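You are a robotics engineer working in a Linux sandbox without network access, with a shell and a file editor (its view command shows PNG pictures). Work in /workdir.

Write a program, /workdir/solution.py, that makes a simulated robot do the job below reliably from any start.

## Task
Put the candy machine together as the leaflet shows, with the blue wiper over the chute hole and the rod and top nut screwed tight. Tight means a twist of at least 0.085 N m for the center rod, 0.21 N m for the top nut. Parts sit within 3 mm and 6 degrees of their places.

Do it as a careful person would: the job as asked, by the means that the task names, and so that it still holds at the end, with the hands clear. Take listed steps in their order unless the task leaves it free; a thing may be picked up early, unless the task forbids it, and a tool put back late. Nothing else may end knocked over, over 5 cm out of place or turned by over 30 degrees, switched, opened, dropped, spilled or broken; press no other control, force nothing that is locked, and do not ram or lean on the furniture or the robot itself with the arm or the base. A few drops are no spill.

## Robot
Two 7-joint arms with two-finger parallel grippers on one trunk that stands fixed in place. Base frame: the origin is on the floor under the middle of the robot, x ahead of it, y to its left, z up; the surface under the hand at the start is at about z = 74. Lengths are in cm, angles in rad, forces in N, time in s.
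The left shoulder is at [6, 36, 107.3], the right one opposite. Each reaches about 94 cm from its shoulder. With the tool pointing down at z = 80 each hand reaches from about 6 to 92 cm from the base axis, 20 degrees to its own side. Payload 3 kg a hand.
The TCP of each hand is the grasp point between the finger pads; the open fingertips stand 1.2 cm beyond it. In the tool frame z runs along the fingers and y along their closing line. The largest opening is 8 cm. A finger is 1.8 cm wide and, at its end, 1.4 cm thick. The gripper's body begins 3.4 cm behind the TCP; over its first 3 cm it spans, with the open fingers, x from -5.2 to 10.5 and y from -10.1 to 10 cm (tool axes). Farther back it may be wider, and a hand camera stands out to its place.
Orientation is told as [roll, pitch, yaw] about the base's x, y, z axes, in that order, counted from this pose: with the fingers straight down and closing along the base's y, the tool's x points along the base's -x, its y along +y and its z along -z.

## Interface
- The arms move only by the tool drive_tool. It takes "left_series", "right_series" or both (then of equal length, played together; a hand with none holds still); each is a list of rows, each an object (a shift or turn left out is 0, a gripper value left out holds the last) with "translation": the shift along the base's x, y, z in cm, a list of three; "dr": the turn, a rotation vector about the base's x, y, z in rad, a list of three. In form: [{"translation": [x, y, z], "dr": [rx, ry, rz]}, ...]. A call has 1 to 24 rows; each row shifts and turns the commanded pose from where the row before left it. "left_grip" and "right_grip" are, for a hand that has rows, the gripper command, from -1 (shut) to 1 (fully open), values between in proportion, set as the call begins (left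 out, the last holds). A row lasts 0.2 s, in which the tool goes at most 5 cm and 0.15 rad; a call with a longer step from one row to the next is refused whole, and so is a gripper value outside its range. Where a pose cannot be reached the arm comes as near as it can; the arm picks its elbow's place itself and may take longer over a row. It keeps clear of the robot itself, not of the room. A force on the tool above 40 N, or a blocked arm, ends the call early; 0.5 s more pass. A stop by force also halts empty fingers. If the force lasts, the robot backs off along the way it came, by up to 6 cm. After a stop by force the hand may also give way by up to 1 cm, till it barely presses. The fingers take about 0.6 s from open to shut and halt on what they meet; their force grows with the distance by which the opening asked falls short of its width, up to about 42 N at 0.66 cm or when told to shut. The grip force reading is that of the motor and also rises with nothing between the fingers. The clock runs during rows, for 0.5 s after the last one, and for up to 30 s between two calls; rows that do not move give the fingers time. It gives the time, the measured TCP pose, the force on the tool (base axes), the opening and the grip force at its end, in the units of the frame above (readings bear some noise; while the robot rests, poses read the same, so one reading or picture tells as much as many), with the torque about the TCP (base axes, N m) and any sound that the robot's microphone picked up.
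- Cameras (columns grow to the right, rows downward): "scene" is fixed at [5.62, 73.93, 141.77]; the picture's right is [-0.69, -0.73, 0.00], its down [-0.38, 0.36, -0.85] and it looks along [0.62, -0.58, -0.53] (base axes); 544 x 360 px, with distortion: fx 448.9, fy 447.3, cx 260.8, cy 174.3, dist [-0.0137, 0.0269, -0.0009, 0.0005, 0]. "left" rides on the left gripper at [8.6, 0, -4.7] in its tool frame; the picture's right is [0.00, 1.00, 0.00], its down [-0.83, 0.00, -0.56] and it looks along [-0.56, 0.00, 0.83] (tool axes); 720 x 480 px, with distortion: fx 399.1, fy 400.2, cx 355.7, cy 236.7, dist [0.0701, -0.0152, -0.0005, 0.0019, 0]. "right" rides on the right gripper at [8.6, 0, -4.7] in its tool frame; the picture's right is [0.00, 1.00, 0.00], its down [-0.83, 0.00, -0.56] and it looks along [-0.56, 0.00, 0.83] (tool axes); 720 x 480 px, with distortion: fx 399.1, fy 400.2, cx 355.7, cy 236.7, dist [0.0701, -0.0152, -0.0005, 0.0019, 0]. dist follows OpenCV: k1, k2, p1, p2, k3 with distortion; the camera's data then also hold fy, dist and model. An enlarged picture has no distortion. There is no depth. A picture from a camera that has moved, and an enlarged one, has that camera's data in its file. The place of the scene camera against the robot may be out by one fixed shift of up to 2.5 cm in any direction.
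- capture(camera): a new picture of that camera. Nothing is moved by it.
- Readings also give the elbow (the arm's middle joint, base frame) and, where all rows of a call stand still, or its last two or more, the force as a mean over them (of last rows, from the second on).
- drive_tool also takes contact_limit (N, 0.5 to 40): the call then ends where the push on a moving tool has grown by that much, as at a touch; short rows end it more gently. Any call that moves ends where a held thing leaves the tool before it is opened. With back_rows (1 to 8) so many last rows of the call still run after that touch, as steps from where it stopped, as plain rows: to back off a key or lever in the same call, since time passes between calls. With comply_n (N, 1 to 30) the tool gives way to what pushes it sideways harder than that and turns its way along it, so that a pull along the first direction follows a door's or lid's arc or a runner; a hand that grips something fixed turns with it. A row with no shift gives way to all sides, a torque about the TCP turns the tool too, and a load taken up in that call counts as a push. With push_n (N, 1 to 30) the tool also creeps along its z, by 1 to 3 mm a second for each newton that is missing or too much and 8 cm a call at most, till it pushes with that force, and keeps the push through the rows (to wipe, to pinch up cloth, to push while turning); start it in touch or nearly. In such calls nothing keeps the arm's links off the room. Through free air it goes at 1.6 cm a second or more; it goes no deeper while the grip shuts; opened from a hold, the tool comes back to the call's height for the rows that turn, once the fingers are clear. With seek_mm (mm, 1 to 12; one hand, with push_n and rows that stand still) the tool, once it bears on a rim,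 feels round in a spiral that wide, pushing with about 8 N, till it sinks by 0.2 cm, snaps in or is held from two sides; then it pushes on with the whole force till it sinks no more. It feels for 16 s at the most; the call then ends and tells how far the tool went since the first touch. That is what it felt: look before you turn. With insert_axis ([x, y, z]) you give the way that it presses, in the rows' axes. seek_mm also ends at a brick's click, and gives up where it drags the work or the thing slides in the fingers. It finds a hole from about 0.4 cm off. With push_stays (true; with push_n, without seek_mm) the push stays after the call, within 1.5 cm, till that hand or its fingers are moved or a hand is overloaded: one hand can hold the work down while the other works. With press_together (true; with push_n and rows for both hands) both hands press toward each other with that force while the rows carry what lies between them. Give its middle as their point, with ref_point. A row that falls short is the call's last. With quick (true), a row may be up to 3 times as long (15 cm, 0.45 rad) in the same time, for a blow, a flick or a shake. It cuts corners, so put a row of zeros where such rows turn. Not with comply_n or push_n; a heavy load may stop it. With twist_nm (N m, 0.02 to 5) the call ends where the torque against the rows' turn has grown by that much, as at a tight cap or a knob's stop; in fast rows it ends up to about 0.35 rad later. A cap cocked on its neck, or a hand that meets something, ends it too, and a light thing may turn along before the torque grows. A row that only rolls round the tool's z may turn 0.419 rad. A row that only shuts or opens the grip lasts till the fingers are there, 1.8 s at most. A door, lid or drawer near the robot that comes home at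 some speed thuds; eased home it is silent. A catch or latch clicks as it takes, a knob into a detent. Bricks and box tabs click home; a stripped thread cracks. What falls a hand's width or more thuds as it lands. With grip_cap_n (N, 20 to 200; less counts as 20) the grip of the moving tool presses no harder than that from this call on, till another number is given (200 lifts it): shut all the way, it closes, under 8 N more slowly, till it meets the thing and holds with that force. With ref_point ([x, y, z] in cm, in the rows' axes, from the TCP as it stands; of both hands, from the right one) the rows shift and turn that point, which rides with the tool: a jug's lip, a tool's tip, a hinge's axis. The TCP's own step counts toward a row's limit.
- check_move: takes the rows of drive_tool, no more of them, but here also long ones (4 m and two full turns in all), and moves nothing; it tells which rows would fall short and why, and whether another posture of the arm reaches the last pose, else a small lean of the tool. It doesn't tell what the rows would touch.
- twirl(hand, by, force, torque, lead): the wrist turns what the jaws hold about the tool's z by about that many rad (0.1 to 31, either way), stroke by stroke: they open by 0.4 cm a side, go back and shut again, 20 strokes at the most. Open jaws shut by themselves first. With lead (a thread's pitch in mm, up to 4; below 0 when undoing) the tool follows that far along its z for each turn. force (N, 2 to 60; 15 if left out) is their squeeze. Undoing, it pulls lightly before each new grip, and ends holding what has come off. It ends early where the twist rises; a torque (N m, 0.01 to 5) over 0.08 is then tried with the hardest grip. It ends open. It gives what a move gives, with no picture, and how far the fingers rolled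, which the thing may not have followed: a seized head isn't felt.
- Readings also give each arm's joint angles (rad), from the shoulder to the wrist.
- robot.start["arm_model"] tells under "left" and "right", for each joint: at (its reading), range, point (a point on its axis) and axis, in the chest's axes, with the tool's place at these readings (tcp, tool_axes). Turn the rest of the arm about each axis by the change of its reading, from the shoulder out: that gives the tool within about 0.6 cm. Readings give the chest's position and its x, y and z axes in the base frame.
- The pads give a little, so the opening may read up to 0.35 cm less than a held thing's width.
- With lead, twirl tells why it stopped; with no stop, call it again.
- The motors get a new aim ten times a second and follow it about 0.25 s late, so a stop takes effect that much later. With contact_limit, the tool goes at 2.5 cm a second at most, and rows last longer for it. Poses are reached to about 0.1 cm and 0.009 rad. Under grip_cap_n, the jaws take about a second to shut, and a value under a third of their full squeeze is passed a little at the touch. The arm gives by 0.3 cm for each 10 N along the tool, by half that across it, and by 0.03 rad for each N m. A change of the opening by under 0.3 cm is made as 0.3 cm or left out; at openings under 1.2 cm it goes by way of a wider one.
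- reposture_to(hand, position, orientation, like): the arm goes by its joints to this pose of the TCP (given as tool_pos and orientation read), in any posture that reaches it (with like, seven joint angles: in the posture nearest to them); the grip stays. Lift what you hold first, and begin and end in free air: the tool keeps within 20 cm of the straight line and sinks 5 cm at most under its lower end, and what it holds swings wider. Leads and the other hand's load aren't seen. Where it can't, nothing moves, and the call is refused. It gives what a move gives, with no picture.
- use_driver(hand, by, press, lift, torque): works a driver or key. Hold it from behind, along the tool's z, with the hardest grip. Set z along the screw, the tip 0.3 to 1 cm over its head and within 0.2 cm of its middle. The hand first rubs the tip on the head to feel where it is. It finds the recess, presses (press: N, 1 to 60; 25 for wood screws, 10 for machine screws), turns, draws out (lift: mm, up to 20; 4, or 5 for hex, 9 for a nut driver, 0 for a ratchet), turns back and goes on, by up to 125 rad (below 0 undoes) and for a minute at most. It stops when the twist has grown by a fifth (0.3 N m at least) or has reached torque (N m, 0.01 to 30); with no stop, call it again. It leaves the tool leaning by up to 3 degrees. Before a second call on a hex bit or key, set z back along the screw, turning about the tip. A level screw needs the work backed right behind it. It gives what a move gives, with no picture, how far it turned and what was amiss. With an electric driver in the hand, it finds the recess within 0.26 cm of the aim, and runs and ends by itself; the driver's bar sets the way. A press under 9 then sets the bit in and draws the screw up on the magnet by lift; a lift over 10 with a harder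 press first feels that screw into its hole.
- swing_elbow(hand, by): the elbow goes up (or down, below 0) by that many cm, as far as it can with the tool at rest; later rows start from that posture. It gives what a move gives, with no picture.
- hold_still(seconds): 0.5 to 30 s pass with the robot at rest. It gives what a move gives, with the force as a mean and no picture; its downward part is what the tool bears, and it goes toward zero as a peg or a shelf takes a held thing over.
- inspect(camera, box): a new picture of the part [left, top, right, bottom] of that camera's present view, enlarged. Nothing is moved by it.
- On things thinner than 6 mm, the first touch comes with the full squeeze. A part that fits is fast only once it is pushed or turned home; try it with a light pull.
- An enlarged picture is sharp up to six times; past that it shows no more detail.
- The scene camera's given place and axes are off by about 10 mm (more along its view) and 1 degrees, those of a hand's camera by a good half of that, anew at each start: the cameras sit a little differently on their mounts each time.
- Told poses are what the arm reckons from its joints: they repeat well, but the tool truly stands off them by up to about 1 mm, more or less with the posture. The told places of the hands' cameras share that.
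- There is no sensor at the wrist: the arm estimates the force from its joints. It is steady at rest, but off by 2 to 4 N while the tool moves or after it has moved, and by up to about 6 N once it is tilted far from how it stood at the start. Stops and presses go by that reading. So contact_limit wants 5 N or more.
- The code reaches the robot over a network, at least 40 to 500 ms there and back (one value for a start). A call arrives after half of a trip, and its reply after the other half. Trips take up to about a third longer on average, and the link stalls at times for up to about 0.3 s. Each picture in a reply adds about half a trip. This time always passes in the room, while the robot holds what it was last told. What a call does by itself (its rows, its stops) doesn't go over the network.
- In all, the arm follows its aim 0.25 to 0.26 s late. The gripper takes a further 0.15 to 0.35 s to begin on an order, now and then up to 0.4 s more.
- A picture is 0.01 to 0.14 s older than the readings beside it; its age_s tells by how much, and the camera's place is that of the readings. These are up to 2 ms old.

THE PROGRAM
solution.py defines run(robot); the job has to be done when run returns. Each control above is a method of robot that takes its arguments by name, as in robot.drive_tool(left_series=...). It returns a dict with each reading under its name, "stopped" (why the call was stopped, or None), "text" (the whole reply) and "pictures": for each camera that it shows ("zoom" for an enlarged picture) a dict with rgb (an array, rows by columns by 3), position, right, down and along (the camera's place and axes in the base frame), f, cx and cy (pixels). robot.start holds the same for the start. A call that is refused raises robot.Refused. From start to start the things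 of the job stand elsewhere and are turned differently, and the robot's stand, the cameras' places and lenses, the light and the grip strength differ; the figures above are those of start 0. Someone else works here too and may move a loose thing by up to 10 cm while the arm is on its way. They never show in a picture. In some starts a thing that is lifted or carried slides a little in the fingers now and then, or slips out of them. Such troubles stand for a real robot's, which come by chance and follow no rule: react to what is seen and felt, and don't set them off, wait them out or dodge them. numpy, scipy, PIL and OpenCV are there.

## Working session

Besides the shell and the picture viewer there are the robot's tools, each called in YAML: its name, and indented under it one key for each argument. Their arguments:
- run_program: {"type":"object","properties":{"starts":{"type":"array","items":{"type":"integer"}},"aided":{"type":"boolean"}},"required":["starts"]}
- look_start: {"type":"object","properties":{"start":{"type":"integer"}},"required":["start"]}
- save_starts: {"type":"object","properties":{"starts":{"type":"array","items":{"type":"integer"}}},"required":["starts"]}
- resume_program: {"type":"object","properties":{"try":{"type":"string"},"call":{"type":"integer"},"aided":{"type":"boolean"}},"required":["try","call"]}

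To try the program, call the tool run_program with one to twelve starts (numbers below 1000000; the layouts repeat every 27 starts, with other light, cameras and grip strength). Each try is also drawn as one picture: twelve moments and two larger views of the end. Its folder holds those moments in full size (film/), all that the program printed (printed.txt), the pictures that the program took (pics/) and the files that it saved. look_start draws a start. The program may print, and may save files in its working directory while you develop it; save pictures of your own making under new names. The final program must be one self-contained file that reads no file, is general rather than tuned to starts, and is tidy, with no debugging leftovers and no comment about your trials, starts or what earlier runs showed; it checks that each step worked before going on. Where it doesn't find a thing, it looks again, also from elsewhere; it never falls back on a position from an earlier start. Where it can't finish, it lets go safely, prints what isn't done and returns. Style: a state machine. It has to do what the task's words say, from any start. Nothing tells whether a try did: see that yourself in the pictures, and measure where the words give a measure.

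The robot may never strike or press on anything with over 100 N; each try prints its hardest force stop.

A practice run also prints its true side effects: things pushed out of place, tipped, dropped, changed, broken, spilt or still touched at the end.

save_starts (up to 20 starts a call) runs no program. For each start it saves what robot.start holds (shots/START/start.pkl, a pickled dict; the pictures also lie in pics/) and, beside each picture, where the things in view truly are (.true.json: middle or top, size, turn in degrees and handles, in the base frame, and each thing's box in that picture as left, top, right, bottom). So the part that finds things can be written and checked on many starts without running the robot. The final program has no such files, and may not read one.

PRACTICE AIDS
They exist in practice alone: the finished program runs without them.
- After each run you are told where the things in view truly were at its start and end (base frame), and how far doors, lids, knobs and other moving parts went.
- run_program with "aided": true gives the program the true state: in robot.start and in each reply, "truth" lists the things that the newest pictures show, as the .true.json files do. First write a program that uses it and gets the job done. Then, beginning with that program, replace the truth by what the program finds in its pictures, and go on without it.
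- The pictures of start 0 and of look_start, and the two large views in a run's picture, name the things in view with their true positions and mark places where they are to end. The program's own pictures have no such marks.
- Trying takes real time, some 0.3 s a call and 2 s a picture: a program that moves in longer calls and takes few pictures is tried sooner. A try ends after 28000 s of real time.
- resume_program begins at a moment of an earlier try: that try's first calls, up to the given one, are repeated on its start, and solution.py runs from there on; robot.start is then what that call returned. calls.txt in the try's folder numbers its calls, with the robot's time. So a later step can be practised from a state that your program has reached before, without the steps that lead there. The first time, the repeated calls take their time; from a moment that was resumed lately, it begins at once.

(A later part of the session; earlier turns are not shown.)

```bash
cd /workdir; ls; wc -l src/*; ls runs | tail -20
```

```text
__pycache__
exp
pics
runs
shots
solution.py
src
src_019
src_022
src_023
src_024
start0
tools
   220 src/a_geometry.py
   185 src/b_models.py
   266 src/c_vision.py
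   283 src/d_hand.py
   288 src/e_room.py
   268 src/f_plan.py
   172 src/g_find.py
   186 src/h_crew.py
   220 src/i_work.py
   173 src/j_job.py
  2261 total
022_start53
023_start54
023_start56
023_start62
023_start76
024_start12
024_start15
024_start3
024_start7
025_start17
025_start23
025_start26
025_start82
026_start82
030_start5006
030_start5007
030_start5012
030_start5022
030_start5032
030_start82
```

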